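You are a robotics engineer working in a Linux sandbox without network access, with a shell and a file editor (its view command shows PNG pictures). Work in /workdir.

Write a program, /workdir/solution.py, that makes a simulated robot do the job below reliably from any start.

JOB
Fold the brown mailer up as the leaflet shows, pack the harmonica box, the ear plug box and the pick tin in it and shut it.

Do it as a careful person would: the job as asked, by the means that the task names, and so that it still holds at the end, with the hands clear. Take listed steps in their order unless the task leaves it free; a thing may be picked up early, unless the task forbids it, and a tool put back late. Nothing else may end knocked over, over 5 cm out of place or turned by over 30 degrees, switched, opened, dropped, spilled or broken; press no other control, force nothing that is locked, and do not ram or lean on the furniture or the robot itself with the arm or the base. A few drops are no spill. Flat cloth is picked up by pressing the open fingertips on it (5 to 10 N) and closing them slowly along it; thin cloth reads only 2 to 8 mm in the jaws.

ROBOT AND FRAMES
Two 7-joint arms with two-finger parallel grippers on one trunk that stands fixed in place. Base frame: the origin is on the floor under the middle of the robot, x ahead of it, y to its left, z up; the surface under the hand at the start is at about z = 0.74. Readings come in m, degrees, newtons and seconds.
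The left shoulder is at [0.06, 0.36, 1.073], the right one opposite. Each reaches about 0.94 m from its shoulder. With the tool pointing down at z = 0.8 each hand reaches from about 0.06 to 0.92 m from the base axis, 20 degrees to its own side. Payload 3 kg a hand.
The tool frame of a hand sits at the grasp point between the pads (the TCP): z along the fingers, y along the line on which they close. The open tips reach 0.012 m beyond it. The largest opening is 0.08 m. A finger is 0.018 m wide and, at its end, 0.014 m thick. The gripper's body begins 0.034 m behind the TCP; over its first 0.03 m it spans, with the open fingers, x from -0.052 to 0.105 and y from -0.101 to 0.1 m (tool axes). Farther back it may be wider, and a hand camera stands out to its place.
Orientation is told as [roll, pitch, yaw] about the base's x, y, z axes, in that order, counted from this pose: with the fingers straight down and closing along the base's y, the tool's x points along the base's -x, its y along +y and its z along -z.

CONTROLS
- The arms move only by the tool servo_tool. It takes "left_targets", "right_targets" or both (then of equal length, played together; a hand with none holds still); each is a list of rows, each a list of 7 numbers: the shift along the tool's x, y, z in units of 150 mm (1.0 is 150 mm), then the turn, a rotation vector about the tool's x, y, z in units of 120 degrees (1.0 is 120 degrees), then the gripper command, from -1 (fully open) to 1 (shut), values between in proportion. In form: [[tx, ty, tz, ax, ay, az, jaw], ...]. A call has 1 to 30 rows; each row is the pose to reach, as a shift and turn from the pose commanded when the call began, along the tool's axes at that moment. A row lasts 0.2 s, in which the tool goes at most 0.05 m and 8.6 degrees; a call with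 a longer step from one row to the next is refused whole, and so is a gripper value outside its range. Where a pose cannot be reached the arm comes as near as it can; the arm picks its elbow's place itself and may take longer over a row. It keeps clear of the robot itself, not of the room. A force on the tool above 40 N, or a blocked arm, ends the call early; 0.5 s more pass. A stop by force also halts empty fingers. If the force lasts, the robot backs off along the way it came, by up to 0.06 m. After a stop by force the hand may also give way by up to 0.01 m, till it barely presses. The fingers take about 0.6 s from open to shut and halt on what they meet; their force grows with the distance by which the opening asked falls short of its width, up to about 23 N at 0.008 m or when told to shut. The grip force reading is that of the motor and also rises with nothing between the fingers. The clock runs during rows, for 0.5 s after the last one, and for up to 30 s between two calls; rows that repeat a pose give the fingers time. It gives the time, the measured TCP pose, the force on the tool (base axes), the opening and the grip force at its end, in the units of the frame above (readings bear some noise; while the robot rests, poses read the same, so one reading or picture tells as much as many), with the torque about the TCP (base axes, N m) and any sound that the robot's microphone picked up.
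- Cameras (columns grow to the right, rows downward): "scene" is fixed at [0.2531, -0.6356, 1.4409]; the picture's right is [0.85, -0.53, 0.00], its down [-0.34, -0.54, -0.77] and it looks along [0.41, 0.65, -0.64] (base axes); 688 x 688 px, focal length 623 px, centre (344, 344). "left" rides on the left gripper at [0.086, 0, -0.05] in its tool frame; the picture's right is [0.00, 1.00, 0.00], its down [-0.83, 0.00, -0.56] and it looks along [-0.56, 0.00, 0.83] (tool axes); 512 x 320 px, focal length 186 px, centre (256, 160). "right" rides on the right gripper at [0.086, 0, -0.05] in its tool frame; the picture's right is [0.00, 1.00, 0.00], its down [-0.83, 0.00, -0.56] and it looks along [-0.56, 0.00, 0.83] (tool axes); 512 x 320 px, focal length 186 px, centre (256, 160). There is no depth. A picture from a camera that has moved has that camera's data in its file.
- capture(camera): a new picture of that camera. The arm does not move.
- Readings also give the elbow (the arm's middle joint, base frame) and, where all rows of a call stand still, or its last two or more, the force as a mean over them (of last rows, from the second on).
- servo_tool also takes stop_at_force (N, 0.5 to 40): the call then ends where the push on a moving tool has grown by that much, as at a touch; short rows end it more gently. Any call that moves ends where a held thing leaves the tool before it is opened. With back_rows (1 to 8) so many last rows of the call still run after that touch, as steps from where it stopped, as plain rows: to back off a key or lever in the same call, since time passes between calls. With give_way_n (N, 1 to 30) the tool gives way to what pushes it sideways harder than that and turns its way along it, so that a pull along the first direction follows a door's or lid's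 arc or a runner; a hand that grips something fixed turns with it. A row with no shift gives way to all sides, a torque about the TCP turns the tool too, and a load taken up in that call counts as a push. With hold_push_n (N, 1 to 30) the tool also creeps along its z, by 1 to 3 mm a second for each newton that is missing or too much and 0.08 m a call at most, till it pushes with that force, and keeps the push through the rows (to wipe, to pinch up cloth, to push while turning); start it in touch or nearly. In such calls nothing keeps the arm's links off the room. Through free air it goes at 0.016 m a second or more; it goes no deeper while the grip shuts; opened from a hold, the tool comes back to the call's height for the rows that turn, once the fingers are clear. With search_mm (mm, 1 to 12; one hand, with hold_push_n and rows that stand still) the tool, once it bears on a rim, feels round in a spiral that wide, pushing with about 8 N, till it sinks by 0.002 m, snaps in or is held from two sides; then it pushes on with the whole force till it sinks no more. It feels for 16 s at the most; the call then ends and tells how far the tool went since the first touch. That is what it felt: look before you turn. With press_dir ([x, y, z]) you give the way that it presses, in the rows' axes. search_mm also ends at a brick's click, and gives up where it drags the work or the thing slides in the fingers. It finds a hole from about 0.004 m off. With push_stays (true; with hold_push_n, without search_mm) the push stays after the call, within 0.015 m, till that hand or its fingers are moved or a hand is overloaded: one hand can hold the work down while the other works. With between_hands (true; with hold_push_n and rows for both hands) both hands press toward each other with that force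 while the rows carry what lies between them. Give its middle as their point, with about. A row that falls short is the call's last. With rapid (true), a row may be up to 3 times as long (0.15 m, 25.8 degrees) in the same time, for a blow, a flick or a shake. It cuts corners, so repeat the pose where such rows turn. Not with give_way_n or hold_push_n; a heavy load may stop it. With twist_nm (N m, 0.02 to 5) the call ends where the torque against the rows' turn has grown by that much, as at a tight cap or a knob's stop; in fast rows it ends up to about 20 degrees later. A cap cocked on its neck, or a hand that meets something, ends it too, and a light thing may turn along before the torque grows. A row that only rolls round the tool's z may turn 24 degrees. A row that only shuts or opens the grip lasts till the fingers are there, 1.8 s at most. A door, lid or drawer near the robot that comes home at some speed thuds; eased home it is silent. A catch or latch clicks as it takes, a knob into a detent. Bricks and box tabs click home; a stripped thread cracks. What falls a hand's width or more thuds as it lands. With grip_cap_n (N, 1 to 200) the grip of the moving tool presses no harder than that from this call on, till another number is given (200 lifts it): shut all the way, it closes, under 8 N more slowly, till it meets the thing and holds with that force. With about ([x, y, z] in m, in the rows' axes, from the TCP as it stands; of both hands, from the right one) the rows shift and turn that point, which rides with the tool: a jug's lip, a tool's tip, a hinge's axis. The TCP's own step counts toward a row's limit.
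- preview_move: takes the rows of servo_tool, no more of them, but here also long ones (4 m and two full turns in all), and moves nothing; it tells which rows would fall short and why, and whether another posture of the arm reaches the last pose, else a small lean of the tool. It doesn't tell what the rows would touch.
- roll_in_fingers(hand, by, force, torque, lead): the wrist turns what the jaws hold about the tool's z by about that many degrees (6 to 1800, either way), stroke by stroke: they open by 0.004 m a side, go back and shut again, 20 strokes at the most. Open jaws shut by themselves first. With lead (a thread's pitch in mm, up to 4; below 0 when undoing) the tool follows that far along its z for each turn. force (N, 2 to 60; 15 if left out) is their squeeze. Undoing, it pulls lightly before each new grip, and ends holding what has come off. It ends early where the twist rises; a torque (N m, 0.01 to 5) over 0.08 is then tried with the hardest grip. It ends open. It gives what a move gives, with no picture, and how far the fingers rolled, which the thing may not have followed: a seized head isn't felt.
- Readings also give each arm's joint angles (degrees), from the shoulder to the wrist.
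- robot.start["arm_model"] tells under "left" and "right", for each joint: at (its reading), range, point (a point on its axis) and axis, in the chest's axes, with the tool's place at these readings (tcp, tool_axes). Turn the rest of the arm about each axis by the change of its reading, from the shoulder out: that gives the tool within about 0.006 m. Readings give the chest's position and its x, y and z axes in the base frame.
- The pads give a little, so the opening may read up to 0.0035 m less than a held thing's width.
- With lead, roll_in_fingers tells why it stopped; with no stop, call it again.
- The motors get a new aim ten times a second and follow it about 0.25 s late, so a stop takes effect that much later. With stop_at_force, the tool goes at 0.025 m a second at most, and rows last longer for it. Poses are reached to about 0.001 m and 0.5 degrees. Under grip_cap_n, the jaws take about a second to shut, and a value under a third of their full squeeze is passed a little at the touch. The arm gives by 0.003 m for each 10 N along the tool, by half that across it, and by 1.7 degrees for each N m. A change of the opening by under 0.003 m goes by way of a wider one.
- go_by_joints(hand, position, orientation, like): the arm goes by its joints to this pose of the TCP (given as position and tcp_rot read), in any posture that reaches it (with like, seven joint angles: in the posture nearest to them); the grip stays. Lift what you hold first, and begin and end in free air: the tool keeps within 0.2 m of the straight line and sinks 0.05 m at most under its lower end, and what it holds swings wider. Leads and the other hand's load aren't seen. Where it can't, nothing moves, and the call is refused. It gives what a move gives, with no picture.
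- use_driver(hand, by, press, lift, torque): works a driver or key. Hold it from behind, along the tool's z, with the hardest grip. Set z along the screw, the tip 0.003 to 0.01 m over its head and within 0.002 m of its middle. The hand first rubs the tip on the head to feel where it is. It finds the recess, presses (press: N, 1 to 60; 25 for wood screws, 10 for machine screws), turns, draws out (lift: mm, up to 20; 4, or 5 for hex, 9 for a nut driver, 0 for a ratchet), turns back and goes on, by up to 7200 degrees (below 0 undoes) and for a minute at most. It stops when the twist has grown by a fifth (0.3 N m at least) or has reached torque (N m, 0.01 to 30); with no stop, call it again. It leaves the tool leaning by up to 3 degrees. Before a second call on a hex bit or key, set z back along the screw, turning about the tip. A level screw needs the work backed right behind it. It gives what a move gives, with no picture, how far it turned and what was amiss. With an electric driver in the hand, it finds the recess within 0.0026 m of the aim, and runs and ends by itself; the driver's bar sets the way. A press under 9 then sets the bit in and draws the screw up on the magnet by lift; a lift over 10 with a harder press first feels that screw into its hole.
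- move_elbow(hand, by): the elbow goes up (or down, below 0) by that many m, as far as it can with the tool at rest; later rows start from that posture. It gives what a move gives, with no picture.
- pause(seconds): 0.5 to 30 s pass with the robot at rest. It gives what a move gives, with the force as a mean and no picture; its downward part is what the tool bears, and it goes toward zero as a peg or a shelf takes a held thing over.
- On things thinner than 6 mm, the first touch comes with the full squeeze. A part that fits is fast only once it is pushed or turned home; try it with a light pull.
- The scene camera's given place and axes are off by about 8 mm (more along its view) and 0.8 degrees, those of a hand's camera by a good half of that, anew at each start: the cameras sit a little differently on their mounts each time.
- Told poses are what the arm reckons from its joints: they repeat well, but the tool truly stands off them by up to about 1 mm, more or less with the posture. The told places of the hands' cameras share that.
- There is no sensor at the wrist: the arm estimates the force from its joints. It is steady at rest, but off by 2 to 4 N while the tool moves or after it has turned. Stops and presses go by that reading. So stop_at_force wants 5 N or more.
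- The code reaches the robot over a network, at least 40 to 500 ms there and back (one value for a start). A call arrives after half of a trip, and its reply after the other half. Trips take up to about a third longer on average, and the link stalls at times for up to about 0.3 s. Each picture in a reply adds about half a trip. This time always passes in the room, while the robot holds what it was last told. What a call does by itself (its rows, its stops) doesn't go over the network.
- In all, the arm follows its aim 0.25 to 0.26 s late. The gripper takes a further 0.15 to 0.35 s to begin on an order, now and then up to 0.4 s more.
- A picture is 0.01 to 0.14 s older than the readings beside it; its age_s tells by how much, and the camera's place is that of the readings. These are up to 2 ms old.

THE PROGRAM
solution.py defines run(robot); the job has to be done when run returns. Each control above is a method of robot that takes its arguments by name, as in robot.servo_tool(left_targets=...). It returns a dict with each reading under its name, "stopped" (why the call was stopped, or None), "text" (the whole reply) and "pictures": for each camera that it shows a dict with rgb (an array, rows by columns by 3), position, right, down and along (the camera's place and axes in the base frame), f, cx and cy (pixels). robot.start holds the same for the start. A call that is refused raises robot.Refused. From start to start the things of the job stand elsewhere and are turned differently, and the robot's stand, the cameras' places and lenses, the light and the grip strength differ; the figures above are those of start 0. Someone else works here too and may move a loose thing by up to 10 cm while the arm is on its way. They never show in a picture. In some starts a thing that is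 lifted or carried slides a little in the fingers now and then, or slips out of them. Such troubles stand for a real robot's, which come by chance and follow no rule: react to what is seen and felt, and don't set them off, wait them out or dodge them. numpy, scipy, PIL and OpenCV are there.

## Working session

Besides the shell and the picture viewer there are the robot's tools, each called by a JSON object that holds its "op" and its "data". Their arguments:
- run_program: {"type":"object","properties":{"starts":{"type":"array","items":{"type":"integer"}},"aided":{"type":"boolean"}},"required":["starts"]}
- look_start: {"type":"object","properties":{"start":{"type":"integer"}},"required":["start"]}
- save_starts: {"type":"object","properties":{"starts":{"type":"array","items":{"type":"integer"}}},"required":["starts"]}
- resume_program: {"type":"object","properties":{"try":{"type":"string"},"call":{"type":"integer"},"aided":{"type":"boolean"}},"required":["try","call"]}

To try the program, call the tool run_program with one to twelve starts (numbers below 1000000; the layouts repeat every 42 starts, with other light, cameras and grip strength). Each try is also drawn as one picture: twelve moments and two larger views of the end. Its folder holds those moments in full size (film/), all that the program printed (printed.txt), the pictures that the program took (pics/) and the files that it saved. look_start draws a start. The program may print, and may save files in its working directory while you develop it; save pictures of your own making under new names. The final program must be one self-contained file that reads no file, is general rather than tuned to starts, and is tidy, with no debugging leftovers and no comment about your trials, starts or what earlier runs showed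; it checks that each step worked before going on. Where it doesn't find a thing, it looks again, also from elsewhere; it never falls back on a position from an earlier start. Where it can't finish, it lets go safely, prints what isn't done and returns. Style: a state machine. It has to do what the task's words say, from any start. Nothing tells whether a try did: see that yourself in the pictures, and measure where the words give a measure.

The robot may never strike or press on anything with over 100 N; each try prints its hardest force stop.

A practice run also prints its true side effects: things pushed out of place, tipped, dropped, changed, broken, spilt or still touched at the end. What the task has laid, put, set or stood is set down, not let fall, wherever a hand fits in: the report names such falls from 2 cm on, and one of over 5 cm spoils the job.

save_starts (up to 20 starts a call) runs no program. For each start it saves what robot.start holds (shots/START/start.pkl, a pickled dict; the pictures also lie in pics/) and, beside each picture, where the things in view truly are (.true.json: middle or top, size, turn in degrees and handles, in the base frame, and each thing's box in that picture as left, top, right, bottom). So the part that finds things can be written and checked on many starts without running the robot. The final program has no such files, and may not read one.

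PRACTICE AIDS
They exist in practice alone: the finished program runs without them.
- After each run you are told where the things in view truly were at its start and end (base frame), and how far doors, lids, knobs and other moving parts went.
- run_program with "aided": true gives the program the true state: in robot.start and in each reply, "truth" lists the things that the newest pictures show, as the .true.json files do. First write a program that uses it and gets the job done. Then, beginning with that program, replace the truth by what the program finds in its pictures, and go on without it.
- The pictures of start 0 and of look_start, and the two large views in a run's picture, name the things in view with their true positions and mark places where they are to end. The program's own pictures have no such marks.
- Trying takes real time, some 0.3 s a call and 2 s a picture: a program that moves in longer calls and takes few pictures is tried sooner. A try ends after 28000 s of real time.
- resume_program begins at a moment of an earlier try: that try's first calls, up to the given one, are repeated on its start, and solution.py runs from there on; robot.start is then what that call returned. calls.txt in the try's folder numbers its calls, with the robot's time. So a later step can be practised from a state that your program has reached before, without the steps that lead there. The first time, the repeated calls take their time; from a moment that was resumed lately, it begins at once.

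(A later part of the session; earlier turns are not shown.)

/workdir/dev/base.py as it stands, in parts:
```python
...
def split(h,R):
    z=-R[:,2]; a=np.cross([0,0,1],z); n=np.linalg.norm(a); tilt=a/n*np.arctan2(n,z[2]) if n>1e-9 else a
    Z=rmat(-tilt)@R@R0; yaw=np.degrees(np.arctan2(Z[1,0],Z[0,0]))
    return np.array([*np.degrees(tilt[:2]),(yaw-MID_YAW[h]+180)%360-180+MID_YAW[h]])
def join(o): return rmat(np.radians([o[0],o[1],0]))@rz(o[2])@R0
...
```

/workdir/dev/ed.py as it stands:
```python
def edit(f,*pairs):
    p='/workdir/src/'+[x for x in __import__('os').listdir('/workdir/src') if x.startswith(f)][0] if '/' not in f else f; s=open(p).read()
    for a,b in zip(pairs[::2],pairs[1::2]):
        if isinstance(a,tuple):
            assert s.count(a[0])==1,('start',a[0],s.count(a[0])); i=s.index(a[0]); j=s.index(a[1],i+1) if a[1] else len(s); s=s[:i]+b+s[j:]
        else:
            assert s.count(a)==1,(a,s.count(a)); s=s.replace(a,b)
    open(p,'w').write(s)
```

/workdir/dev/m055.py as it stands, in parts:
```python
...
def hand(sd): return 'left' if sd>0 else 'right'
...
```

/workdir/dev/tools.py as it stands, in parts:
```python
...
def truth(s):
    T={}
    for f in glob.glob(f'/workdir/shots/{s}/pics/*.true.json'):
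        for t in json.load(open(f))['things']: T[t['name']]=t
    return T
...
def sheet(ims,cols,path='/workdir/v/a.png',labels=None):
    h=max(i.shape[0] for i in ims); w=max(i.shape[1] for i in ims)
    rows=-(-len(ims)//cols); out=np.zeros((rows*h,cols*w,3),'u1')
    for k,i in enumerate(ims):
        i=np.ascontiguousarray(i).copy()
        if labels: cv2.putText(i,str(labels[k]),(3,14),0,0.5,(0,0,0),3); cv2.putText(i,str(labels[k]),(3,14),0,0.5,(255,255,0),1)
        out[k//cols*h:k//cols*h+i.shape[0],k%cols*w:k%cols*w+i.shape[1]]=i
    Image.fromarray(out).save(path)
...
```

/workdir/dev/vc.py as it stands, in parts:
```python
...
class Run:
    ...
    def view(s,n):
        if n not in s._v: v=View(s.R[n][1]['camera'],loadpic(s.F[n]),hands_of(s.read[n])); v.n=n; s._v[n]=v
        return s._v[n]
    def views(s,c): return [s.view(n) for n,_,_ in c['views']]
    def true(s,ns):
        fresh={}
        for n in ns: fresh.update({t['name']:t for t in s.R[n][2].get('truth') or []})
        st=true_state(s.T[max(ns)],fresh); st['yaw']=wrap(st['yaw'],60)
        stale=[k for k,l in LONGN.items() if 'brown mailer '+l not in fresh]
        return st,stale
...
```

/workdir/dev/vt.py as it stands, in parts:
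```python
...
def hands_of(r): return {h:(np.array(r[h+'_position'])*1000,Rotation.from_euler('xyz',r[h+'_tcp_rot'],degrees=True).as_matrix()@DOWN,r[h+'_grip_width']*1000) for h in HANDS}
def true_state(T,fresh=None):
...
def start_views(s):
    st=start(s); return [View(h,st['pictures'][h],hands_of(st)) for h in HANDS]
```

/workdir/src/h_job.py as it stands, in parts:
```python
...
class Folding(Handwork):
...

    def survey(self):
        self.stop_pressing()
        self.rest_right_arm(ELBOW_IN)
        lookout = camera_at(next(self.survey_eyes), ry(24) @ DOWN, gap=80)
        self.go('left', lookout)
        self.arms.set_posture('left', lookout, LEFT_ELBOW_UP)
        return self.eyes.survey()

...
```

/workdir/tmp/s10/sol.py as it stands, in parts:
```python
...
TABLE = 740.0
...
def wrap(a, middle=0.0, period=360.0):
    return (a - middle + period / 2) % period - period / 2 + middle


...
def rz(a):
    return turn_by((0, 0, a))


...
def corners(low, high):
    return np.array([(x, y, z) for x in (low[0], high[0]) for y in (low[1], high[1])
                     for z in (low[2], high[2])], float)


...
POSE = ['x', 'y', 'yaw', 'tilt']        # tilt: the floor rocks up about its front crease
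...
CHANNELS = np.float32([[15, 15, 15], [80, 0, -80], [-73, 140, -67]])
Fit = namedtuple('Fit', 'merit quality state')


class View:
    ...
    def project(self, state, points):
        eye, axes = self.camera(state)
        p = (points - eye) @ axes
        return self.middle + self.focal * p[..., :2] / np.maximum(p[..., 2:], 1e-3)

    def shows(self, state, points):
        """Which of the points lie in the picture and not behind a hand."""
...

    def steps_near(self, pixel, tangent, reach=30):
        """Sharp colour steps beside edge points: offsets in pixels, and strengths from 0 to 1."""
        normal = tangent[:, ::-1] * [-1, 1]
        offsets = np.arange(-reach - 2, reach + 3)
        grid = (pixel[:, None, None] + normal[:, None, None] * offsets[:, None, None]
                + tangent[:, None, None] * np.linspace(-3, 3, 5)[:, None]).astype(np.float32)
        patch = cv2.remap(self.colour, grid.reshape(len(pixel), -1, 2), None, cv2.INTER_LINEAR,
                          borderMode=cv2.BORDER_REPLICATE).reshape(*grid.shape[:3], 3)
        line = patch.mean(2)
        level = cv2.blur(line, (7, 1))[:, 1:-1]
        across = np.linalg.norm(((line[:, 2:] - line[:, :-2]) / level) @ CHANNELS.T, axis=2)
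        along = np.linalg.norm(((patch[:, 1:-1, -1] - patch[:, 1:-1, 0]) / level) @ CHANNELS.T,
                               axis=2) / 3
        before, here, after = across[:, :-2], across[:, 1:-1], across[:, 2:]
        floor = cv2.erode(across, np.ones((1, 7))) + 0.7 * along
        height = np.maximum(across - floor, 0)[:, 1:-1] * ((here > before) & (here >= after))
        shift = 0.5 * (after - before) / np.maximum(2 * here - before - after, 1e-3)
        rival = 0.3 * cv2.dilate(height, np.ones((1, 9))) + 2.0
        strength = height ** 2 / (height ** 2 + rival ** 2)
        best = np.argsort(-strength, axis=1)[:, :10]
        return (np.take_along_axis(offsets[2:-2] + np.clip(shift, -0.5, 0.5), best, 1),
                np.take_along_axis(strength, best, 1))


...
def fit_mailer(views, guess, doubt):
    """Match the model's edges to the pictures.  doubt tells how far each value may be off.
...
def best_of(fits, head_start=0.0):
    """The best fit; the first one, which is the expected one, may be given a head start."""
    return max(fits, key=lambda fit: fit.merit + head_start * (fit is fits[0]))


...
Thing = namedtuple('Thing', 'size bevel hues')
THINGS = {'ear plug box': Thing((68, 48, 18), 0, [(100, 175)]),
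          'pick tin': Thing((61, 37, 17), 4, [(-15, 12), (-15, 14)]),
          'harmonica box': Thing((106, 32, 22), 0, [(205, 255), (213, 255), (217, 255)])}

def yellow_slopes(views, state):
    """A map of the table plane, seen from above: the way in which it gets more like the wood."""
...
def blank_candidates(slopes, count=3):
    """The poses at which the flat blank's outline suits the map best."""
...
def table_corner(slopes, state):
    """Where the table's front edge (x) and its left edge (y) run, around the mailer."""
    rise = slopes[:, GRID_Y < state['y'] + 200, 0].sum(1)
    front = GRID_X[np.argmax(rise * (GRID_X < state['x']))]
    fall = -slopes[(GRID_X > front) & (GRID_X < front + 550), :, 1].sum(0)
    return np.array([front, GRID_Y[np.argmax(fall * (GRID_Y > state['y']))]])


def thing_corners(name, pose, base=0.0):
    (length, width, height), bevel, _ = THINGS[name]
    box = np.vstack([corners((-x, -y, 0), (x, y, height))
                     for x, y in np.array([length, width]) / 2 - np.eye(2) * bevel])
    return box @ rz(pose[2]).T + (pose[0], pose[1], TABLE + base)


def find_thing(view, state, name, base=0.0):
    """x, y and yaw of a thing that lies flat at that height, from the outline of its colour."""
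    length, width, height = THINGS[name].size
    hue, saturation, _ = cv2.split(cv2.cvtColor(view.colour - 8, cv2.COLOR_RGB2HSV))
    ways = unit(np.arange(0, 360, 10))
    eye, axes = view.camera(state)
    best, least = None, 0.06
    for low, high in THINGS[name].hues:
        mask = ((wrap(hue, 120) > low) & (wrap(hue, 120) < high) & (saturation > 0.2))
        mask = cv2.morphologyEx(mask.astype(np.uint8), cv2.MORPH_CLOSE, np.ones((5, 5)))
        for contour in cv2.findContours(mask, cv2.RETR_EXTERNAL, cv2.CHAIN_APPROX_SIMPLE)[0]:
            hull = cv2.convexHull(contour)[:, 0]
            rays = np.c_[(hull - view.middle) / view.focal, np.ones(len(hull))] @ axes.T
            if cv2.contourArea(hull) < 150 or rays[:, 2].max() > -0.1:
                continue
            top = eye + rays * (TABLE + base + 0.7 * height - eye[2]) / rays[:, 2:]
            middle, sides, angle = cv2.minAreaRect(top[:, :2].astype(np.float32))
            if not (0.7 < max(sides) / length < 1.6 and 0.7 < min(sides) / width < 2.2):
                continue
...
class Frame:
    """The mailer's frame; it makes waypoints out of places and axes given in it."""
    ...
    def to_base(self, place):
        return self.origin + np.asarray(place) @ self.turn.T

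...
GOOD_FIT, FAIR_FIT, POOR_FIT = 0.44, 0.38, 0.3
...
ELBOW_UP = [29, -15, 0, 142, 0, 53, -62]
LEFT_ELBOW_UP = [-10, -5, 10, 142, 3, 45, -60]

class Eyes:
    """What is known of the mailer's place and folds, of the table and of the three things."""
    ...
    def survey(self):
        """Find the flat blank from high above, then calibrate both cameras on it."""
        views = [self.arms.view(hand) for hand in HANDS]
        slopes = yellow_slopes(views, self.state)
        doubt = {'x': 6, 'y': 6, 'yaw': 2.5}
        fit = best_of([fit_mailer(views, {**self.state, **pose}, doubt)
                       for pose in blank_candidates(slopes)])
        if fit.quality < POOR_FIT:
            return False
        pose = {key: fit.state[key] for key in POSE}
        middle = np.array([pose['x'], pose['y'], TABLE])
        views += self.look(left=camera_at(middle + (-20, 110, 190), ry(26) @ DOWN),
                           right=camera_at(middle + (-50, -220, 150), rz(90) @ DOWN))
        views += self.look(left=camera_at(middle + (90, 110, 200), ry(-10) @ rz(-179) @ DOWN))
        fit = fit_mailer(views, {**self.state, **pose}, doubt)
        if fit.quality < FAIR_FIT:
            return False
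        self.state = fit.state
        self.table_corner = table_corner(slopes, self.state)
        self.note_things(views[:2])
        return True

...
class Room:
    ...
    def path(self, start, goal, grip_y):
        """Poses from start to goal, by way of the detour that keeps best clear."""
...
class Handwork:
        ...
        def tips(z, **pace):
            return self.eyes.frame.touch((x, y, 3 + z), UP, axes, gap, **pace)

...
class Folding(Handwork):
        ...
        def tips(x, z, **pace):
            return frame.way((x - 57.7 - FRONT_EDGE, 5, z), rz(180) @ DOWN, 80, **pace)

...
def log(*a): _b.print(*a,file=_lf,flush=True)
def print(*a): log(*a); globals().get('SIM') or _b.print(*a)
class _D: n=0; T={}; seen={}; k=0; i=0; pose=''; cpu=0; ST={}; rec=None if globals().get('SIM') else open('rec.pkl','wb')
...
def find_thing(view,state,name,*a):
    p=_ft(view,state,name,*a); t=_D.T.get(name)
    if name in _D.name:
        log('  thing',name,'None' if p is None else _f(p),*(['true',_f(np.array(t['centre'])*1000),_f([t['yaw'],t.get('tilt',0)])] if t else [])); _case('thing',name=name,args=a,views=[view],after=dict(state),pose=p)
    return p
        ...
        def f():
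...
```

```bash
cd /workdir; cat > /tmp/a.py <<'E'
from vc import *
import re
for s in (85,93,106,107,90,87,89,98,114):
    r=Run(f'057_start{s}'); L=open(r.dir+'/log.txt').read()
    st={int(m[1]):int(m[2]) for m in re.finditer(r'^-- (\d+) .*#(\d+)',L,re.M)}
    print(s,' '.join(f"{i}:{r.read[n]['left_joint angles'][0]:.0f}/{r.read[n]['left_joint angles'][2]:.0f}" for i,n in st.items() if i in(2,6,8,9,11,12,13,14,15,17,18,19,23)), [round(x) for x in r.read[st[14]]['left_joint angles']])
print()
import tools
for k in range(40):
    T=tools.truth(k); l=T.get('mailer leaflet'); sh=T.get('folded blue baby shirt'); o=[n for n in T if 'mailer' not in n and n not in THINGS and 'shirt' not in n]
    print(k,l and (np.round(np.array(l['centre'][:2])*1000),round(l['yaw'])),sh and np.round(np.array(sh['centre'][:2])*1000),o[:3],end=' | ')
E
dev/py /tmp/a.py | cut -c1-3000; sed -n '/-- 2 pry/,/-- 3 fold/p' runs/057_start90/log.txt | cut -c1-170
```

```text
85 2:-80/80 6:21/-38 8:16/-48 9:6/-28 11:22/-16 12:16/-24 13:-22/-16 14:-4/-14 15:11/-7 17:10/-10 18:-16/-16 19:3/-25 23:2/-24 [-4, -4, -14, 145, -2, 39, -18]
93 2:-66/76 6:-27/13 8:-19/-5 9:-29/11 11:-19/22 12:-19/14 13:-39/8 14:-21/6 15:3/1 17:-15/15 18:-37/11 19:-20/2 23:-20/2 [-21, 4, 6, 134, -1, 41, -14]
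106 2:-73/76 6:-56/38 8:-36/11 9:-53/30 11:-44/39 12:-45/34 13:-59/25 14:-46/27 15:-13/12 17:-31/23 18:-49/18 19:-32/11 23:-32/11 [-46, 6, 27, 133, -4, 42, -17]
107 2:-52/74 6:24/-30 8:20/-41 9:24/-35 11:45/-27 12:43/-37 13:-5/-23 14:14/-22 15:18/-3 17:16/-4 18:-10/-13 19:5/-19 23:4/-19 [14, -5, -22, 146, -3, 39, -5]
90 2:-36/61 6:28/-33 8:22/-42 9:27/-38 11:62/-39 12:64/-55 13:-4/-23 14:10/-17 15:20/-3 17:34/-17 18:5/-26 19:21/-34 [10, -12, -17, 153, -6, 38, -1]
87 2:-78/76 6:-81/56 8:-48/18 9:-73/43 11:-62/47 12:-64/45 13:-77/36 14:-78/52 15:-40/31 17:-55/38 18:-68/32 19:-47/23 [-78, 5, 52, 136, -6, 42, -23]
89 2:-90/76 6:-90/64 8:-51/21 9:-79/48 11:-66/50 12:-72/50 13:-83/41 14:-91/64 15:-50/40 17:-66/46 18:-76/39 19:-56/32 [-91, 5, 64, 137, -7, 41, -24]
98 2:-57/77 6:25/-36 8:19/-44 9:21/-36 11:42/-28 12:40/-38 13:-10/-22 14:9/-21 [9, -7, -21, 148, -4, 39, -9]
114 2:-74/84 6:24/-35 8:18/-44 9:19/-35 11:40/-27 12:37/-37 13:-10/-22 14:8/-21 [8, -6, -21, 147, -4, 39, -10]

0 (array([ 840., -257.]), -89) [ 595. -295.] [] | 1 (array([ 799., -225.]), -90) [ 545. -295.] [] | 2 (array([ 792., -234.]), -93) [ 545. -295.] [] | 3 (array([ 844., -136.]), -90) [ 595. -195.] [] | 4 (array([ 782., -271.]), -88) [ 545. -345.] [] | 5 (array([ 729., -205.]), -92) [ 495. -195.] [] | 6 (array([ 747., -313.]), -91) [ 495. -395.] [] | 7 (array([ 825., -285.]), -89) [ 595. -345.] [] | 8 (array([ 747., -254.]), -89) None [] | 9 (array([ 899., -225.]), -90) [ 645. -295.] [] | 10 (array([ 799., -225.]), -90) [ 545. -295.] [] | 11 (array([ 745., -251.]), -89) [ 495. -295.] [] | 12 (array([ 841., -296.]), -90) [ 595. -345.] [] | 13 None [ 495. -245.] [] | 14 (array([ 749., -265.]), -89) [ 495. -345.] [] | 15 None [ 595. -345.] [] | 16 None None [] | 17 None [ 595. -195.] [] | 18 None None [] |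 19 (array([ 746., -233.]), -91) [ 495. -295.] [] | 20 (array([ 787., -277.]), -90) [ 545. -345.] [] | 21 (array([ 835., -173.]), -92) [ 595. -245.] [] | 22 None [ 645. -295.] [] | 23 None [ 595. -395.] [] | 24 (array([ 799., -225.]), -90) [ 545. -295.] [] | 25 None None [] | 26 (array([ 785., -270.]), -87) [ 545. -345.] [] | 27 None [ 595. -295.] [] | 28 (array([ 829., -351.]), -91) [ 595. -345.] [] | 29 None [ 545. -295.] [] | 30 (array([ 746., -263.]), -89) [ 495. -345.] [] | 31 (array([ 699., -225.]), -90) [ 445. -295.] [] | 32 (array([ 682., -283.]), -88) [ 445. -345.] [] | 33 None None [] | 34 (array([ 741., -180.]), -88) [ 495. -245.] [] | 35 None [ 545. -345.] [] | 36 (array([ 831., -301.]), -88) [ 595. -345.] [] | 37 (array([ 849., -245.]), -91) [ 595. -345.] [] | 38 (array([ 749., -225.]), -90) None [] | 39 None [ 545. -195.] [] | 
-- 2 pry up the front wall #11
  2.1 #12 t=22 l80[-4 -6 7] R0 
  2.2 #13 t=25 L50[-6 -5 7] r0 
  2.3 #14 t=28 L50[-7 -2 26] r0 
  2.4 #15 t=29 l50[-7 -4 25] R0 
  loc #17 q=0.56 v2 0.2s moved -0 -0 0 err -1.2 -0.6 0.1
  2.5 #18 t=31 l50[-7 -3 26] R0 
  2.6 #19 t=34 l50[-7 -2 26] R0 
  2.7 #20 t=38 l50[-7 -1 26] R0 
  2.8 #21 t=40 l50[-4 -3 26] R0 
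  loc #23 q=0.56 v2 0.1s moved -0 -0 0 err -1.3 -0.8 0.1
  meas FW=0 true -0
  AGAIN pry up the front wall False
-- 2 pry up the front wall #23
  2.9 #24 t=41 l50[-5 -4 25] R0 
  loc #26 q=0.57 v2 0.2s moved 0 0 -0 err -1.1 -0.7 0.0
  2.10 #27 t=43 l50[-4 -4 25] R0 
  2.11 #28 t=46 l50[-4 -4 25] R0[-11 -4 3] 
  2.12 #29 t=50 l50[-4 -2 25] R0 FW=5 | 497 14 17 0
  2.13 #30 t=52 l50[-4 -1 26] R0 
  loc #32 q=0.60 v2 0.2s moved 1 0 0 err -1.2 -0.3 0.5
  meas FW=5 true 5
  AGAIN pry up the front wall False
-- 2 pry up the front wall #32
  2.14 #33 t=54 l50[-4 -2 24] R0 
  loc #35 q=0.63 v2 0.2s moved 0 -0 0 err -1.1 -0.4 0.5
  2.15 #36 t=55 l50[-4 -2 26] R0 
  2.16 #37 t=59 l50[-4 -2 25] R0[-11 -2 2]  | 498 14 17 0
  2.17 #38 t=62 l50[-3 -2 24] R0[-7 -2 -1] FW=38 | 498 14 18 0
  2.18 #39 t=64 l50[-4 -1 25] R0 FW=13
  loc #41 q=0.58 v2 0.2s moved 0 0 0 err -1.7 -0.3 -0.4
  meas FW=13 true 13
-- 3 fold the front wall #41
```

```bash
cd /workdir; cat > /tmp/a.py <<'E'
from vc import *
import re
def low(r,h):
    p,R,g=hands_of(r)[h]; tips=corners((-8.7,-g/2-13.5,12),(8.7,g/2+13.5,12)); return (tips@R.T+p)[:,2].min()-TABLE
for d in sorted(glob.glob('runs/05[67]_*')):
    r=Run(os.path.basename(d)); L=open(r.dir+'/log.txt').read()
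    o=''
    for m in re.finditer(r'^-- 2 .*?meas FW=(\S+) true (\S+)',L,re.M|re.S):
        ns=[int(x) for x in re.findall(r'^  2\.\d+ #(\d+)',m[0],re.M)]
        o+=f" | L {low(r.read[ns[-4]],'left'):.1f} {low(r.read[ns[-3]],'left'):.1f} R at6: {low(r.read[ns[-4]],'right'):.1f} poke: {low(r.read[ns[-3]],'right'):.1f} F{np.round(r.read[ns[-3]]['right_wrist_force'])} FW {m[2]}"
    print(d[-10:],o)
E
dev/py /tmp/a.py | cut -c1-260
```

```text
56_start45 
56_start47 
56_start48 
56_start51 
56_start68 
56_start73 
7_start104  | L 2.2 2.2 R at6: 6.3 poke: 3.4 F[-4.  1.  3.] FW 0 | L 2.2 2.2 R at6: 5.9 poke: 3.3 F[-4.  3.  5.] FW 0 | L 2.2 2.2 R at6: 6.1 poke: 3.3 F[-3.  1.  2.] FW 0 | L 2.2 2.2 R at6: 5.7 poke: 3.2 F[-6.  3.  5.] FW 0 | L 2.2 2.2 R at6: 6.1 poke: 3.3 F[-
7_start106  | L 3.0 3.0 R at6: 6.3 poke: 1.7 F[-9. -7.  2.] FW 10
7_start107  | L 3.3 3.3 R at6: 6.6 poke: 1.8 F[-8. -6.  6.] FW 11
7_start114  | L 2.8 2.8 R at6: 6.3 poke: 1.9 F[ -6. -10.   3.] FW 11
7_start115  | L 3.0 3.0 R at6: 5.9 poke: 1.6 F[ 0. -4.  2.] FW 12
7_start116  | L 3.0 3.0 R at6: 5.7 poke: 1.9 F[-7. -0. -3.] FW 11
57_start85  | L 2.6 2.6 R at6: 6.4 poke: 1.8 F[-3. -2. -0.] FW 10
57_start87  | L 3.0 3.0 R at6: 6.3 poke: 1.8 F[-2.  0.  1.] FW 11
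57_start89  | L 3.2 3.2 R at6: 6.2 poke: 1.6 F[-2. -7.  0.] FW 11
57_start90  | L 3.0 3.0 R at6: 6.8 poke: 1.7 F[-6. -1.  3.] FW -0 | L 3.0 3.0 R at6: 6.1 poke: 1.0 F[-11.  -4.   3.] FW 5 | L 3.0 3.0 R at6: 6.1 poke: 1.9 F[-11.  -2.   2.] FW 13
57_start93  | L 3.2 3.2 R at6: 6.4 poke: 1.5 F[-9. -5.  4.] FW 11
57_start98  | L 2.9 3.0 R at6: 6.3 poke: 1.9 F[ -1. -12.   2.] FW 11
```

```bash
cd /workdir; cat > /tmp/a.py <<'E'
from vc import *
import re
for d in sorted(glob.glob('runs/057_*'))[1:]:
    r=Run(os.path.basename(d)); L=open(r.dir+'/log.txt').read()
    o=''
    for m in re.finditer(r'^-- 2 .*?meas FW=(\S+) true (\S+)',L,re.M|re.S):
        ns=[int(x) for x in re.findall(r'^  2\.\d+ #(\d+)',m[0],re.M)]
        a,b,c=ns[-4:-1]; st,_=r.true([a]); X=rz(st['yaw'])
        p,R,_=hands_of(r.read[a])['right']; t=np.array(r.R[b][1]['right_targets'][-1]); cmd=p+R@t[:3]*150; e=(hands_of(r.read[b])['right'][0]-cmd)@X
        t=np.array(r.R[c][1]['right_targets'][-1]); cmd=cmd+R@t[:3]*150; e2=(hands_of(r.read[c])['right'][0]-cmd)@X
        F=lambda n:np.array(r.read[n]['right_wrist_force'])@X
        o+=f" | lag {e.round(1)} dF {(F(b)-F(a)).round()} end lag {e2.round(1)} FWup {r.true([c])[0]['front']:.0f} FW {m[2]}"
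    print(d[-8:],o)
E
dev/py /tmp/a.py | cut -c1-330
```

```text
start106  | lag [-2.5  0.4 -0.1] dF [-7. -2.  2.] end lag [-2.8  0.2 -1.5] FWup 32 FW 10
start107  | lag [-3.2 -0.3 -0. ] dF [-10.  -3.   4.] end lag [-2.4 -0.6  0.1] FWup 34 FW 11
start114  | lag [-2.5  0.3  0.2] dF [-10.   3.   0.] end lag [-2.1  0.3  0.1] FWup 34 FW 11
start115  | lag [-3.2 -0.4  0.2] dF [-4.  1.  0.] end lag [-3.1 -0.2  0.5] FWup 34 FW 12
start116  | lag [-3.4  0.6  0.6] dF [-6. -2. -1.] end lag [-3.2 -0.3  0.2] FWup 33 FW 11
_start85  | lag [-4.   0.8  0.2] dF [-8. -1. -0.] end lag [ 0.3  0.9 -0.3] FWup 10 FW 10
_start87  | lag [-3.9  0.   0. ] dF [-5. -0.  2.] end lag [-4.  -0.7 -1. ] FWup 33 FW 11
_start89  | lag [-4.1 -0.3  0. ] dF [-8.  5.  3.] end lag [-3.8 -0.5 -0.2] FWup 33 FW 11
_start90  | lag [-0.6  0.9 -0.4] dF [-1.  0.  1.] end lag [-0.   0.2  0.3] FWup -0 FW -0 | lag [-2.8 -0.1  0.2] dF [-9. -2.  0.] end lag [0.7 0.3 0. ] FWup 5 FW 5 | lag [-3.3 -0.5 -0.4] dF [-8.  1.  0.] end lag [-1.2 -0.5 -0.7] FWup 38 FW 13
_start93  | lag [-3.1  0.  -0.2] dF [-10.  -2.   4.] end lag [-2.5 -0.1 -0.2] FWup 34 FW 11
_start98  | lag [-5.2 -0.2  0.3] dF [-13.   4.   1.] end lag [-4.1 -0.   0.4] FWup 34 FW 11
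```

```bash
cd /workdir; cat > /tmp/a.py <<'E'
from vc import *
ims=[];lab=[]
for s in (90,85,93,106,107,87,89):
    r=Run(f'057_start{s}')
    for c in r.cases:
        if c['kind']=='thing' and c['args'] and c['args'][0] in (3,21):
            v=r.views(c)[0]; st=c['after']; name=c['name']; t=c['T'][name]; L,W,H=THINGS[name].size
            P=Frame(t['centre'][0]*1000,t['centre'][1]*1000,t['yaw']).to_base(np.array([(x,y,t['centre'][2]*1000-TABLE+H/2) for x in np.linspace(-.4,.4,15)*L for y in np.linspace(-.35,.35,9)*W]))
            px=np.round(v.project(st,P)).astype(int).clip(0,[511,319]); hsv=cv2.cvtColor(v.colour-8,cv2.COLOR_RGB2HSV); q=hsv[px[:,1],px[:,0]]
            F=Frame(st['x'],st['y'],st['yaw']).to_base(np.array([(x,y,3) for x in range(-40,41,8) for y in (58,66,74)])); p2=np.round(v.project(st,F)).astype(int).clip(0,[511,319]); q2=hsv[p2[:,1],p2[:,0]]
            print(s,c['n'],name,c['pose'] is not None,'hue',np.percentile(wrap(q[:,0],120),[15,50,85]).round(),'sat',np.percentile(q[:,1],[15,50,85]).round(2),'val',np.median(q[:,2]).round(),'| card hue',np.percentile(wrap(q2[:,0],120),[5,50]).round(), 'z',round(t['centre'][2]*1000-TABLE))
            if s in(90,85): ims.append(v.rgb); lab.append(f"{s} {c['n']}")
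sheet(ims,2,labels=lab)
E
dev/py /tmp/a.py | cut -c1-230
```

```text
90 254 ear plug box False hue [ 76. 105. 110.] sat [0.28 0.35 0.37] val 84.0 | card hue [23. 26.] z 12
85 243 ear plug box True hue [ 95. 127. 131.] sat [0.21 0.37 0.4 ] val 67.0 | card hue [27. 31.] z 12
85 259 pick tin True hue [ 6.  8. 16.] sat [0.47 0.63 0.72] val 111.0 | card hue [26. 31.] z 11
85 275 harmonica box True hue [ 29. 223. 228.] sat [0.06 0.18 0.32] val 73.0 | card hue [28. 31.] z 32
93 227 ear plug box True hue [104. 131. 134.] sat [0.24 0.39 0.43] val 62.0 | card hue [30. 33.] z 12
93 243 pick tin True hue [ 6.  7. 17.] sat [0.43 0.63 0.7 ] val 111.0 | card hue [30. 33.] z 11
93 259 harmonica box True hue [166. 219. 221.] sat [0.04 0.26 0.38] val 75.0 | card hue [31. 33.] z 32
106 228 ear plug box True hue [106. 131. 135.] sat [0.2  0.35 0.4 ] val 103.0 | card hue [30. 31.] z 12
106 244 pick tin True hue [ 5.  7. 16.] sat [0.39 0.6  0.7 ] val 150.0 | card hue [28. 31.] z 11
106 257 harmonica box False hue [219. 221. 225.] sat [0.06 0.27 0.42] val 150.0 | card hue [29. 31.] z 11
106 273 harmonica box True hue [ 29. 223. 228.] sat [0.06 0.25 0.37] val 107.0 | card hue [28. 31.] z 32
107 242 ear plug box True hue [112. 127. 131.] sat [0.27 0.38 0.41] val 73.0 | card hue [30. 32.] z 12
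107 258 pick tin True hue [ 6.  7. 14.] sat [0.49 0.65 0.71] val 111.0 | card hue [29. 31.] z 11
107 274 harmonica box True hue [ 34. 222. 225.] sat [0.07 0.23 0.31] val 78.0 | card hue [26. 32.] z 32
87 225 ear plug box True hue [ 88. 121. 128.] sat [0.23 0.34 0.38] val 82.0 | card hue [27. 30.] z 12
89 258 ear plug box True hue [108. 129. 134.] sat [0.22 0.37 0.41] val 99.0 | card hue [27. 31.] z 12
```

View /workdir/v/a.png

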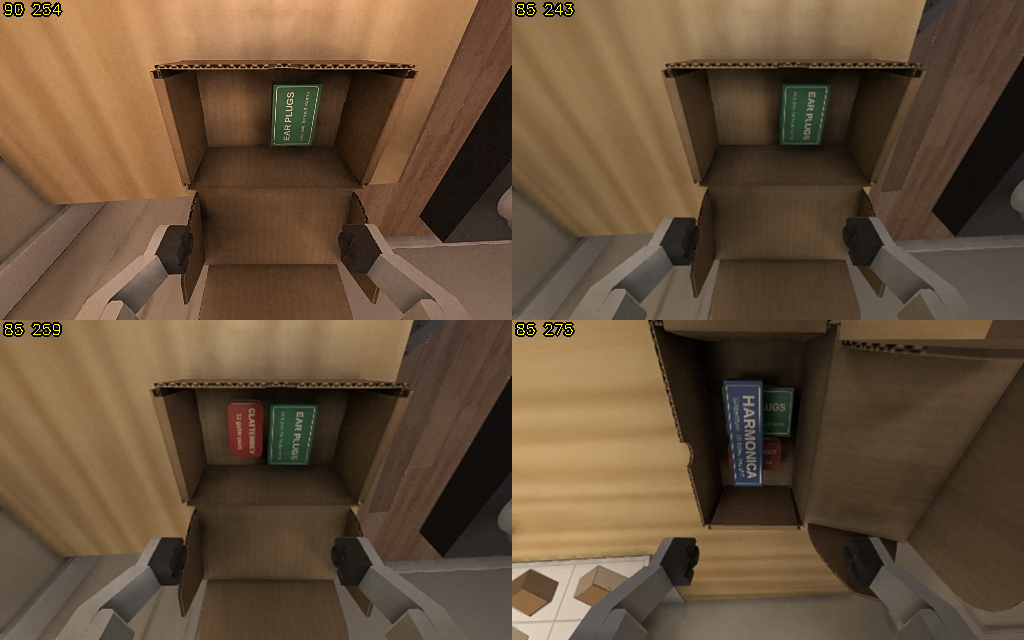

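```bash
cd /workdir; cat > /tmp/a.py <<'E'
from vc import *
def card(v,st):
    P=Frame(st['x'],st['y'],st['yaw']).to_base(np.array([(x,y,3) for x in range(-110,260,10) for y in range(-60,61,10)])); P=P[v.shows(st,P)]
    if len(P)<20: return None
    px=np.round(v.project(st,P)).astype(int); c=np.median(v.rgb[px[:,1],px[:,0]],0); return c
def samp(v,st,name,t,g):
    L,W,H=THINGS[name].size
    P=Frame(t['centre'][0]*1000,t['centre'][1]*1000,t['yaw']).to_base(np.array([(x,y,t['centre'][2]*1000-TABLE+H/2) for x in np.linspace(-.4,.4,15)*L for y in np.linspace(-.35,.35,9)*W])); P=P[v.shows(st,P)]
    if len(P)<100: return None
    px=np.round(v.project(st,P)).astype(int); q=cv2.cvtColor(((v.colour-8)*g).astype('f4'),cv2.COLOR_RGB2HSV)[px[:,1],px[:,0]]; q=q[q[:,1]>=np.median(q[:,1])]
    return np.median(wrap(q[:,0],120)),np.median(q[:,1])
out={n:[] for n in THINGS}
for s in (85,87,89,90,93,106,107):
    r=Run(f'057_start{s}'); st=[c for c in r.cases if c['kind']=='search'][0]['before']; ns=[n for n in r.caps if n<[c for c in r.cases if c['kind']=='search'][0]['n']-2][-5:]
    cs=[(r.view(n).hand[0],card(r.view(n),st)) for n in ns]; print(s,[(h,c if c is None else (c/c[1]).round(2)[::2].tolist()+[c[1]]) for h,c in cs])
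    c=[c for h,c in cs if h=='r'][-1]; g=np.array([1.25,1,.7])/(c/c[1])
    for k in r.cases:
        if k['kind']=='thing':
            a=samp(r.views(k)[0],k['after'],k['name'],k['T'][k['name']],1)
            if a: out[k['name']].append((s,*a,*samp(r.views(k)[0],k['after'],k['name'],k['T'][k['name']],g)))
for n,o in out.items():
    o=np.array(o); print(n)
    for s in np.unique(o[:,0]): q=o[o[:,0]==s]; print('  ',s,np.percentile(q[:,1:],[5,50,95],axis=0).T.round(2).tolist())
E
dev/py /tmp/a.py | cut -c1-230
```

```text
85 [('l', [1.29, 0.7, np.float64(89.0)]), ('r', [1.28, 0.7, np.float64(81.0)]), ('l', [1.29, 0.7, np.float64(92.0)]), ('r', [1.28, 0.71, np.float64(100.0)]), ('l', [1.29, 0.7, np.float64(92.0)])]
87 [('l', [1.29, 0.69, np.float64(107.0)]), ('r', [1.32, 0.69, np.float64(96.0)]), ('l', [1.33, 0.7, np.float64(89.0)]), ('r', [1.32, 0.69, np.float64(93.0)]), ('l', [1.31, 0.7, np.float64(102.0)])]
89 [('l', [1.26, 0.72, np.float64(137.0)]), ('r', [1.27, 0.71, np.float64(126.0)]), ('l', [1.27, 0.72, np.float64(116.0)]), ('r', [1.3, 0.71, np.float64(103.0)]), ('l', [1.27, 0.71, np.float64(118.0)])]
90 [('l', [1.26, 0.71, np.float64(136.0)]), ('r', [1.42, 0.67, np.float64(132.0)]), ('l', [1.25, 0.71, np.float64(140.0)]), ('r', [1.4, 0.66, np.float64(137.0)]), ('l', [1.24, 0.7, np.float64(150.0)])]
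93 [('l', [1.26, 0.7, np.float64(101.0)]), ('r', [1.23, 0.7, np.float64(91.0)]), ('l', [1.24, 0.7, np.float64(98.0)]), ('r', [1.24, 0.71, np.float64(97.5)]), ('l', [1.25, 0.7, np.float64(104.0)])]
106 [('l', [1.23, 0.72, np.float64(128.0)]), ('r', [1.27, 0.72, np.float64(115.0)]), ('l', [1.25, 0.71, np.float64(113.0)]), ('r', [1.26, 0.72, np.float64(121.0)]), ('l', [1.24, 0.71, np.float64(123.0)])]
107 [('l', [1.31, 0.68, np.float64(117.0)]), ('r', [1.29, 0.7, np.float64(105.0)]), ('l', [1.28, 0.67, np.float64(123.0)]), ('r', [1.25, 0.69, np.float64(131.0)]), ('l', [1.28, 0.67, np.float64(124.0)])]
ear plug box
   85.0 [[131.56, 135.15, 137.76], [0.41, 0.5, 0.54], [131.8, 135.17, 137.64], [0.42, 0.51, 0.55]]
   87.0 [[127.9, 133.52, 136.2], [0.39, 0.48, 0.52], [133.62, 137.8, 139.57], [0.42, 0.51, 0.54]]
   89.0 [[133.59, 136.69, 138.01], [0.41, 0.5, 0.53], [134.87, 137.6, 138.61], [0.43, 0.52, 0.54]]
   90.0 [[24.9, 107.23, 126.04], [0.37, 0.44, 0.65], [28.83, 127.17, 136.8], [0.39, 0.5, 0.58]]
   93.0 [[133.78, 138.32, 140.36], [0.43, 0.53, 0.57], [132.31, 137.11, 139.43], [0.43, 0.52, 0.57]]
   106.0 [[135.54, 138.82, 139.69], [0.4, 0.48, 0.49], [133.61, 137.0, 138.06], [0.41, 0.49, 0.5]]
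   107.0 [[130.63, 136.07, 138.96], [0.42, 0.49, 0.52], [131.42, 136.8, 139.57], [0.42, 0.49, 0.52]]
pick tin
   85.0 [[6.18, 6.21, 6.65], [0.7, 0.73, 0.74], [6.68, 6.74, 7.18], [0.7, 0.73, 0.74]]
   87.0 [[5.96, 6.16, 6.41], [0.72, 0.75, 0.77], [6.08, 6.26, 6.6], [0.7, 0.73, 0.76]]
   89.0 [[5.7, 5.97, 6.27], [0.7, 0.73, 0.75], [6.33, 6.54, 6.87], [0.69, 0.72, 0.74]]
   93.0 [[6.31, 6.37, 6.86], [0.69, 0.72, 0.74], [6.46, 6.56, 7.02], [0.7, 0.72, 0.75]]
   106.0 [[5.37, 5.6, 6.25], [0.68, 0.71, 0.72], [6.14, 6.27, 6.92], [0.69, 0.71, 0.73]]
   107.0 [[5.78, 6.3, 6.77], [0.68, 0.73, 0.74], [5.61, 6.15, 6.63], [0.67, 0.73, 0.74]]
harmonica box
   85.0 [[218.87, 220.25, 222.81], [0.3, 0.46, 0.51], [217.37, 218.25, 219.47], [0.3, 0.46, 0.52]]
   93.0 [[217.56, 218.16, 219.42], [0.37, 0.5, 0.54], [217.33, 217.95, 219.29], [0.36, 0.49, 0.53]]
   106.0 [[219.7, 220.5, 222.41], [0.33, 0.47, 0.51], [218.09, 218.51, 220.18], [0.32, 0.46, 0.51]]
   107.0 [[219.16, 219.64, 221.71], [0.32, 0.46, 0.52], [219.43, 219.92, 222.0], [0.33, 0.46, 0.52]]
```

```bash
cd /workdir; cp -r src src_057; cat > /tmp/e.py <<'E'
from ed import edit
edit('c_',
"Fit = namedtuple('Fit', 'merit quality state')\n", "CARD_COLOUR = np.array([1.27, 1.0, 0.705])\nFit = namedtuple('Fit', 'merit quality state')\n",
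"    def steps_near(self,", '''    def sample(self, image, state, points):
        """The values of an image of this view at those of the points that it shows."""
        column, row = np.round(self.project(state, points[self.shows(state, points)])).astype(int).T
        return image[row, column]

    def white_balance(self, state):
        """Gains that take out this camera's colour cast, judged by the flat blank."""
        middle = np.array([(x, y, 3) for x in range(-110, 260, 10) for y in range(-60, 61, 10)])
        points = middle @ rz(state['yaw']).T + (state['x'], state['y'], TABLE)
        card = np.median(self.sample(self.rgb, state, points), 0)
        return np.float32(CARD_COLOUR * card[1] / card)

    def coloured(self, state, hues):
        """Where the picture has a hue within that range."""
        balanced = (self.colour - 8) * state.get(self.hand + ' white', 1)
        hue, saturation, _ = cv2.split(cv2.cvtColor(balanced, cv2.COLOR_RGB2HSV))
        mask = (wrap(hue, 120) > hues[0]) & (wrap(hue, 120) < hues[1]) & (saturation > 0.2)
        return cv2.morphologyEx(mask.astype(np.uint8), cv2.MORPH_CLOSE, np.ones((5, 5)))

    def steps_near(self,''')
edit('d_',
"    hue, saturation, _ = cv2.split(cv2.cvtColor(view.colour - 8, cv2.COLOR_RGB2HSV))\n","",
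("    for low, high in THINGS[name].hues:","        for contour in"),"    for hues in THINGS[name].hues:\n        mask = view.coloured(state, hues)\n",
"[(100, 175)]","[(95, 175)]",
"[(205, 255), (213, 255), (217, 255)]","[(205, 255), (212, 255), (215, 255)]")
edit('f_',
"LEFT_ELBOW_UP = [-10, -5, 10, 142, 3, 45, -60]","LEFT_ELBOW_OUT = [-70, 15, 55, 142, -15, 45, -60]   # keeps the left arm clear of the right one",
("        doubt = {'x': 6, 'y': 6, 'yaw': 2.5}\n","        middle = np.array"),'''        fit = self.fit_blank(views, blank_candidates(slopes))
        if fit.quality < POOR_FIT:
            return False
        pose = {key: fit.state[key] for key in POSE}
''',
'''        fit = fit_mailer(views, {**self.state, **pose}, doubt)
        if fit.quality < FAIR_FIT:
            return False
        self.state = fit.state
''','''        fit = self.fit_blank(views, [pose])
        if fit.quality < FAIR_FIT:
            return False
        self.state = fit.state
        for view in views[-2:]:
            self.state[view.hand + ' white'] = view.white_balance(self.state)
''',
"    def survey(self):",'''    def fit_blank(self, views, poses):
        """The best fit of the flat blank near one of the poses, with its lid at either end."""
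        return best_of([fit_mailer(views, {**self.state, **pose, 'yaw': wrap(pose['yaw'] + turn, 60)},
                                   {'x': 6, 'y': 6, 'yaw': 2.5})
                        for pose in poses for turn in (0, 180)])

    def survey(self):''')
E
dev/py /tmp/e.py; sed -i 's/LEFT_ELBOW_UP/LEFT_ELBOW_OUT/' src/h_job.py
cat > /tmp/a.py <<'E'
from vc import *
import re
class A: pass
for d in sorted(glob.glob('runs/057_*')):
    r=Run(os.path.basename(d)); L=open(r.dir+'/log.txt').read(); e=Eyes(None)
    for m in re.finditer(r'^-- 0 survey #(\d+).*?^-- \d+ [^#]*(?=#(\d+))',L.replace('\n--','\n--\n--').replace('\n--\n','\n'),re.M|re.S): pass
    marks=[(int(a),int(b)) for a,b in re.findall(r'^-- (\d+) .*#(\d+)',L,re.M)]
    for (i,a),(j,b) in zip(marks,marks[1:]):
        if i: continue
        V=[r.view(n) for n in r.caps if a<n<=b]; t0=time.time(); sl=yellow_slopes(V[:2],e.state); f=e.fit_blank(V[:2],blank_candidates(sl)); t1=time.time(); t,_=r.true([v.n for v in V])
        g=e.fit_blank(V,[{k:f.state[k] for k in POSE}]); h=fit_mailer(V,{**e.state,'x':g.state['x'],'y':g.state['y'],'yaw':g.state['yaw']+180},{'x': 6, 'y': 6, 'yaw': 2.5})
        print(d[-4:],len(V),f'{t1-t0:.1f}s q {f.quality:.2f} {g.quality:.2f} flipped {h.quality:.2f}',np.array([g.state[k]-t[k] for k in POSE[:3]]).round(1),[v.white_balance(g.state) for v in V[-2:]])
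        if len(V)==5: e.state=g.state
# things on the saved starts
miss=0;n=0
for k in range(40):
    T=tools.truth(k)
    if 'brown mailer' not in T: continue
    st=true_state(T); V=start_views(k)
    for v in V:
        try: st[v.hand+' white']=v.white_balance(st)
        except Exception: pass
        if not np.isfinite(st[v.hand+' white']).all(): del st[v.hand+' white']
        for name in THINGS:
            if name not in T: continue
            t=T[name]; pose=[t['centre'][0]*1000,t['centre'][1]*1000,t['yaw']]
            if not v.shows(st,thing_corners(name,pose)).all(): continue
            p=find_thing(v,st,name); n+=1
            if p is None or np.linalg.norm(p[:2]-pose[:2])>25: miss+=1; print(k,v.hand,name,p,np.round(pose),'dist',round(np.linalg.norm(v.eye[:2]-pose[:2])))
print(miss,n)
E
dev/py /tmp/a.py 2>&1 | cut -c1-200 | tail -50
```

```text
t104 5 1.7s q 0.51 0.53 flipped 0.43 [-0.   0.3 -0.1] [array([1.01, 1.  , 1.03], dtype=float32), array([1.01, 1.  , 1.02], dtype=float32)]
t104 5 1.7s q 0.52 0.55 flipped 0.40 [-0.1  0.9 -0. ] [array([1.  , 1.  , 1.02], dtype=float32), array([1.02, 1.  , 1.04], dtype=float32)]
t106 5 1.6s q 0.45 0.51 flipped 0.39 [-0.8 -0.1  0. ] [array([1.  , 1.  , 0.98], dtype=float32), array([1.03, 1.  , 1.  ], dtype=float32)]
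t107 5 1.7s q 0.52 0.54 flipped 0.43 [0.6 2.  0.1] [array([1.01, 1.  , 1.01], dtype=float32), array([0.99, 1.  , 1.05], dtype=float32)]
t114 5 1.8s q 0.49 0.53 flipped 0.39 [-0.3  0.1 -0.2] [array([1.  , 1.  , 1.04], dtype=float32), array([0.95, 1.  , 1.  ], dtype=float32)]
t115 5 1.8s q 0.43 0.47 flipped 0.37 [ 0.1  0.4 -0.2] [array([1.  , 1.  , 1.01], dtype=float32), array([1.  , 1.  , 1.05], dtype=float32)]
t116 5 1.6s q 0.46 0.48 flipped 0.38 [0.9 0.6 0.2] [array([0.93, 1.  , 1.07], dtype=float32), array([1.02, 1.  , 1.04], dtype=float32)]
rt85 5 1.6s q 0.45 0.50 flipped 0.39 [ 0.1  1.3 -0.1] [array([0.99, 1.  , 0.99], dtype=float32), array([0.98, 1.  , 1.01], dtype=float32)]
rt87 5 1.6s q 0.40 0.45 flipped 0.34 [ 0.1  0.6 -0.1] [array([0.96, 1.  , 1.02], dtype=float32), array([0.97, 1.  , 1.01], dtype=float32)]
rt89 5 1.6s q 0.47 0.52 flipped 0.41 [-0.4  0.9 -0.2] [array([0.99, 1.  , 1.01], dtype=float32), array([1.02, 1.  , 0.98], dtype=float32)]
rt89 2 1.8s q 0.15 0.15 flipped 0.12 [ -51.3 -423.7 -116.1] [array([1.04, 1.  , 1.  ], dtype=float32), array([1.04, 1.  , 0.97], dtype=float32)]
rt89 5 1.7s q 0.48 0.54 flipped 0.40 [-0.3  1.1 -0.2] [array([0.98, 1.  , 0.99], dtype=float32), array([1.  , 1.  , 0.99], dtype=float32)]
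rt90 5 1.8s q 0.49 0.53 flipped 0.42 [-1.  -0.5 -0.1] [array([0.91, 1.  , 1.06], dtype=float32), array([1.02, 1.  , 1.01], dtype=float32)]
rt93 5 1.7s q 0.48 0.52 flipped 0.40 [0.9 0.7 0.2] [array([1.02, 1.  , 1.  ], dtype=float32), array([1.02, 1.  , 1.  ], dtype=float32)]
rt98 5 1.7s q 0.49 0.53 flipped 0.42 [-1.4  0.1 -0.4] [array([0.93, 1.  , 1.06], dtype=float32), array([0.95, 1.  , 1.06], dtype=float32)]
7 left pick tin None [ 672. -170.  -82.] dist 470
15 right pick tin None [731. -10. -71.] dist 362
21 left pick tin None [678. -15. 110.] dist 475
25 left harmonica box None [ 718.  -72. -100.] dist 465
4 138
```

```bash
cd /workdir; cat > /tmp/a.py <<'E'
from vc import *
ims=[];lab=[]
for s in (89,106,116):
    r=Run(f'057_start{s}')
    for n in r.caps[:2]: ims.append(r.view(n).rgb); lab.append(f'{s} {n}')
    print({k:v for k,v in r.T[-1]['mailer leaflet'].items()})
sheet(ims,2,labels=lab)
E
dev/py /tmp/a.py 2>&1 | cut -c1-400 | tail -50
```

```text
{'name': 'mailer leaflet', 'centre': [0.729, -0.205, 0.873], 'size': [0.42, 0.193, 0.265], 'yaw': -92.0, 'tilt': 0, 'foot_top_z': [0.74, 1.005]}
{'name': 'mailer leaflet', 'centre': [0.885, -0.237, 0.873], 'size': [0.42, 0.193, 0.265], 'yaw': -92.0, 'tilt': 0, 'foot_top_z': [0.74, 1.005]}
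{'name': 'mailer leaflet', 'centre': [0.682, -0.284, 0.873], 'size': [0.42, 0.193, 0.265], 'yaw': -88.0, 'tilt': 0, 'foot_top_z': [0.74, 1.005]}
```

View /workdir/v/a.png

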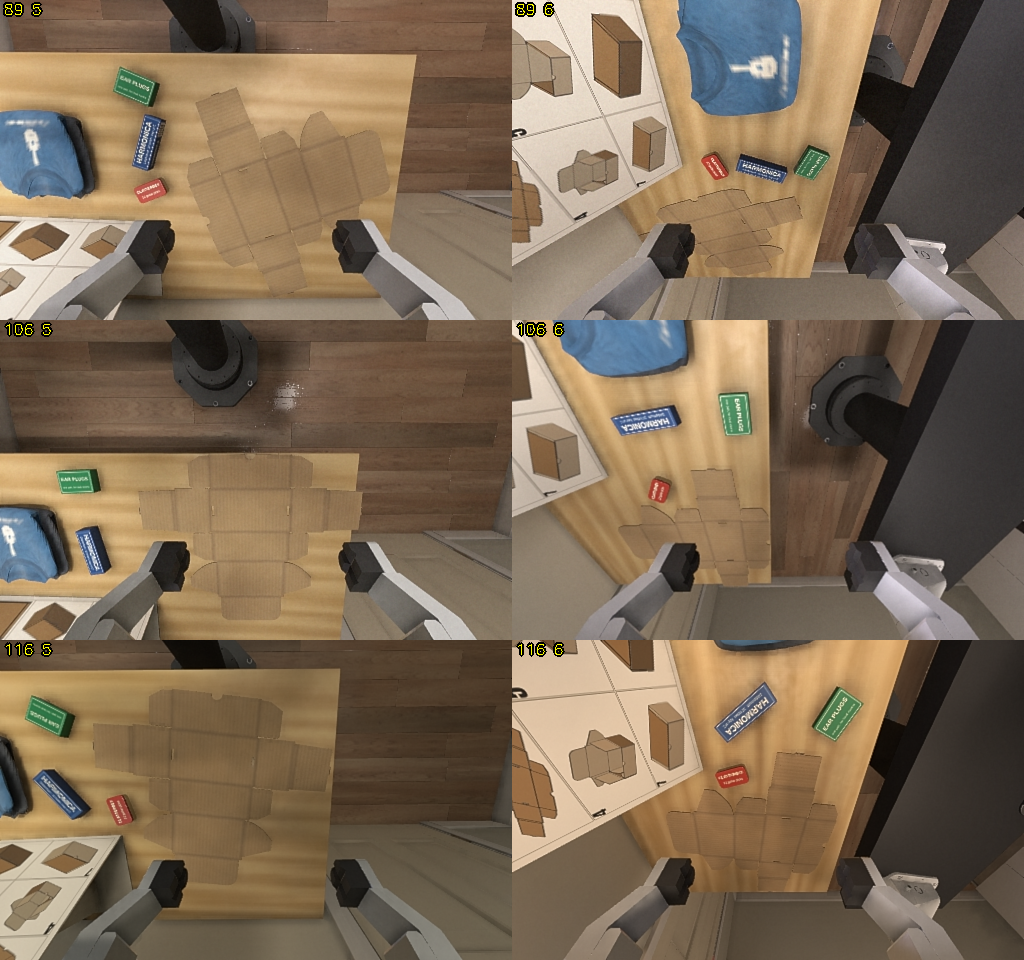

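```bash
cd /workdir; cat > /tmp/e.py <<'E'
from ed import edit
edit('d_',
"Thing = namedtuple(","LEAFLET_SLOPE = 0.53\nThing = namedtuple(",
"def thing_corners(",'''def leaflet_corner(views, state, table):
    """The left end of the foot of the pale leaflet that leans at the back of the table."""
    spots = np.array([(*(table + (x, -y)), TABLE)
                      for x in range(260, 440, 4) for y in range(330, 600, 4)])
    rim = np.array([[(0, -2 * d, 0), (LEAFLET_SLOPE * d, 0, d)] for d in range(5, 80, 5)])
    inward, score = np.array([(4, 0, 6), (0, -6, 0)]), 0.0
    for view in views:
        pale = np.minimum(view.colour[..., 2] / view.colour[..., 0], 0.8)
        for sign in (1, -1):
            pixel = view.project(state, spots[:, None] + (rim + sign * inward).reshape(-1, 3))
            score += sign * cv2.remap(pale, pixel.astype(np.float32), None, cv2.INTER_LINEAR,
                                      borderMode=cv2.BORDER_REPLICATE).sum(1)
    return spots[np.argmax(score), :2]


def thing_corners(''')
E
dev/py /tmp/e.py
cat > /tmp/a.py <<'E'
from vc import *
import re
for d in sorted(glob.glob('runs/05[67]_*')):
    r=Run(os.path.basename(d)); e=Eyes(None); V=[r.view(n) for n in r.caps[:5]]; sl=yellow_slopes(V[:2],e.state); f=e.fit_blank(V[:2],blank_candidates(sl)); st=e.fit_blank(V,[{k:f.state[k] for k in POSE}]).state
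    c=table_corner(sl,st); p=leaflet_corner(V[:2],st,c); t=r.T[8]['mailer leaflet']; q=np.array(t['centre'][:2])*1000+(rz(t['yaw']+90)@(-96.5,210,0))[:2]; t2=r.T[-1]['mailer leaflet']
    print(d[-4:],c,p-c,'err',(p-q).round(),t['yaw'],'moved',np.round((np.array(t2['centre'])-t['centre'])*1000))
E
dev/py /tmp/a.py 2>&1 | cut -c1-200 | tail -50
```

```text
Traceback (most recent call last):
  File "/tmp/a.py", line 5, in <module>
    c=table_corner(sl,st); p=leaflet_corner(V[:2],st,c); t=r.T[8]['mailer leaflet']; q=np.array(t['centre'][:2])*1000+(rz(t['yaw']+90)@(-96.5,210,0))[:2]; t2=r.T[-1]['mailer leaflet']
                                                           ~~~~~~^^^^^^^^^^^^^^^^^^
KeyError: 'mailer leaflet'
```

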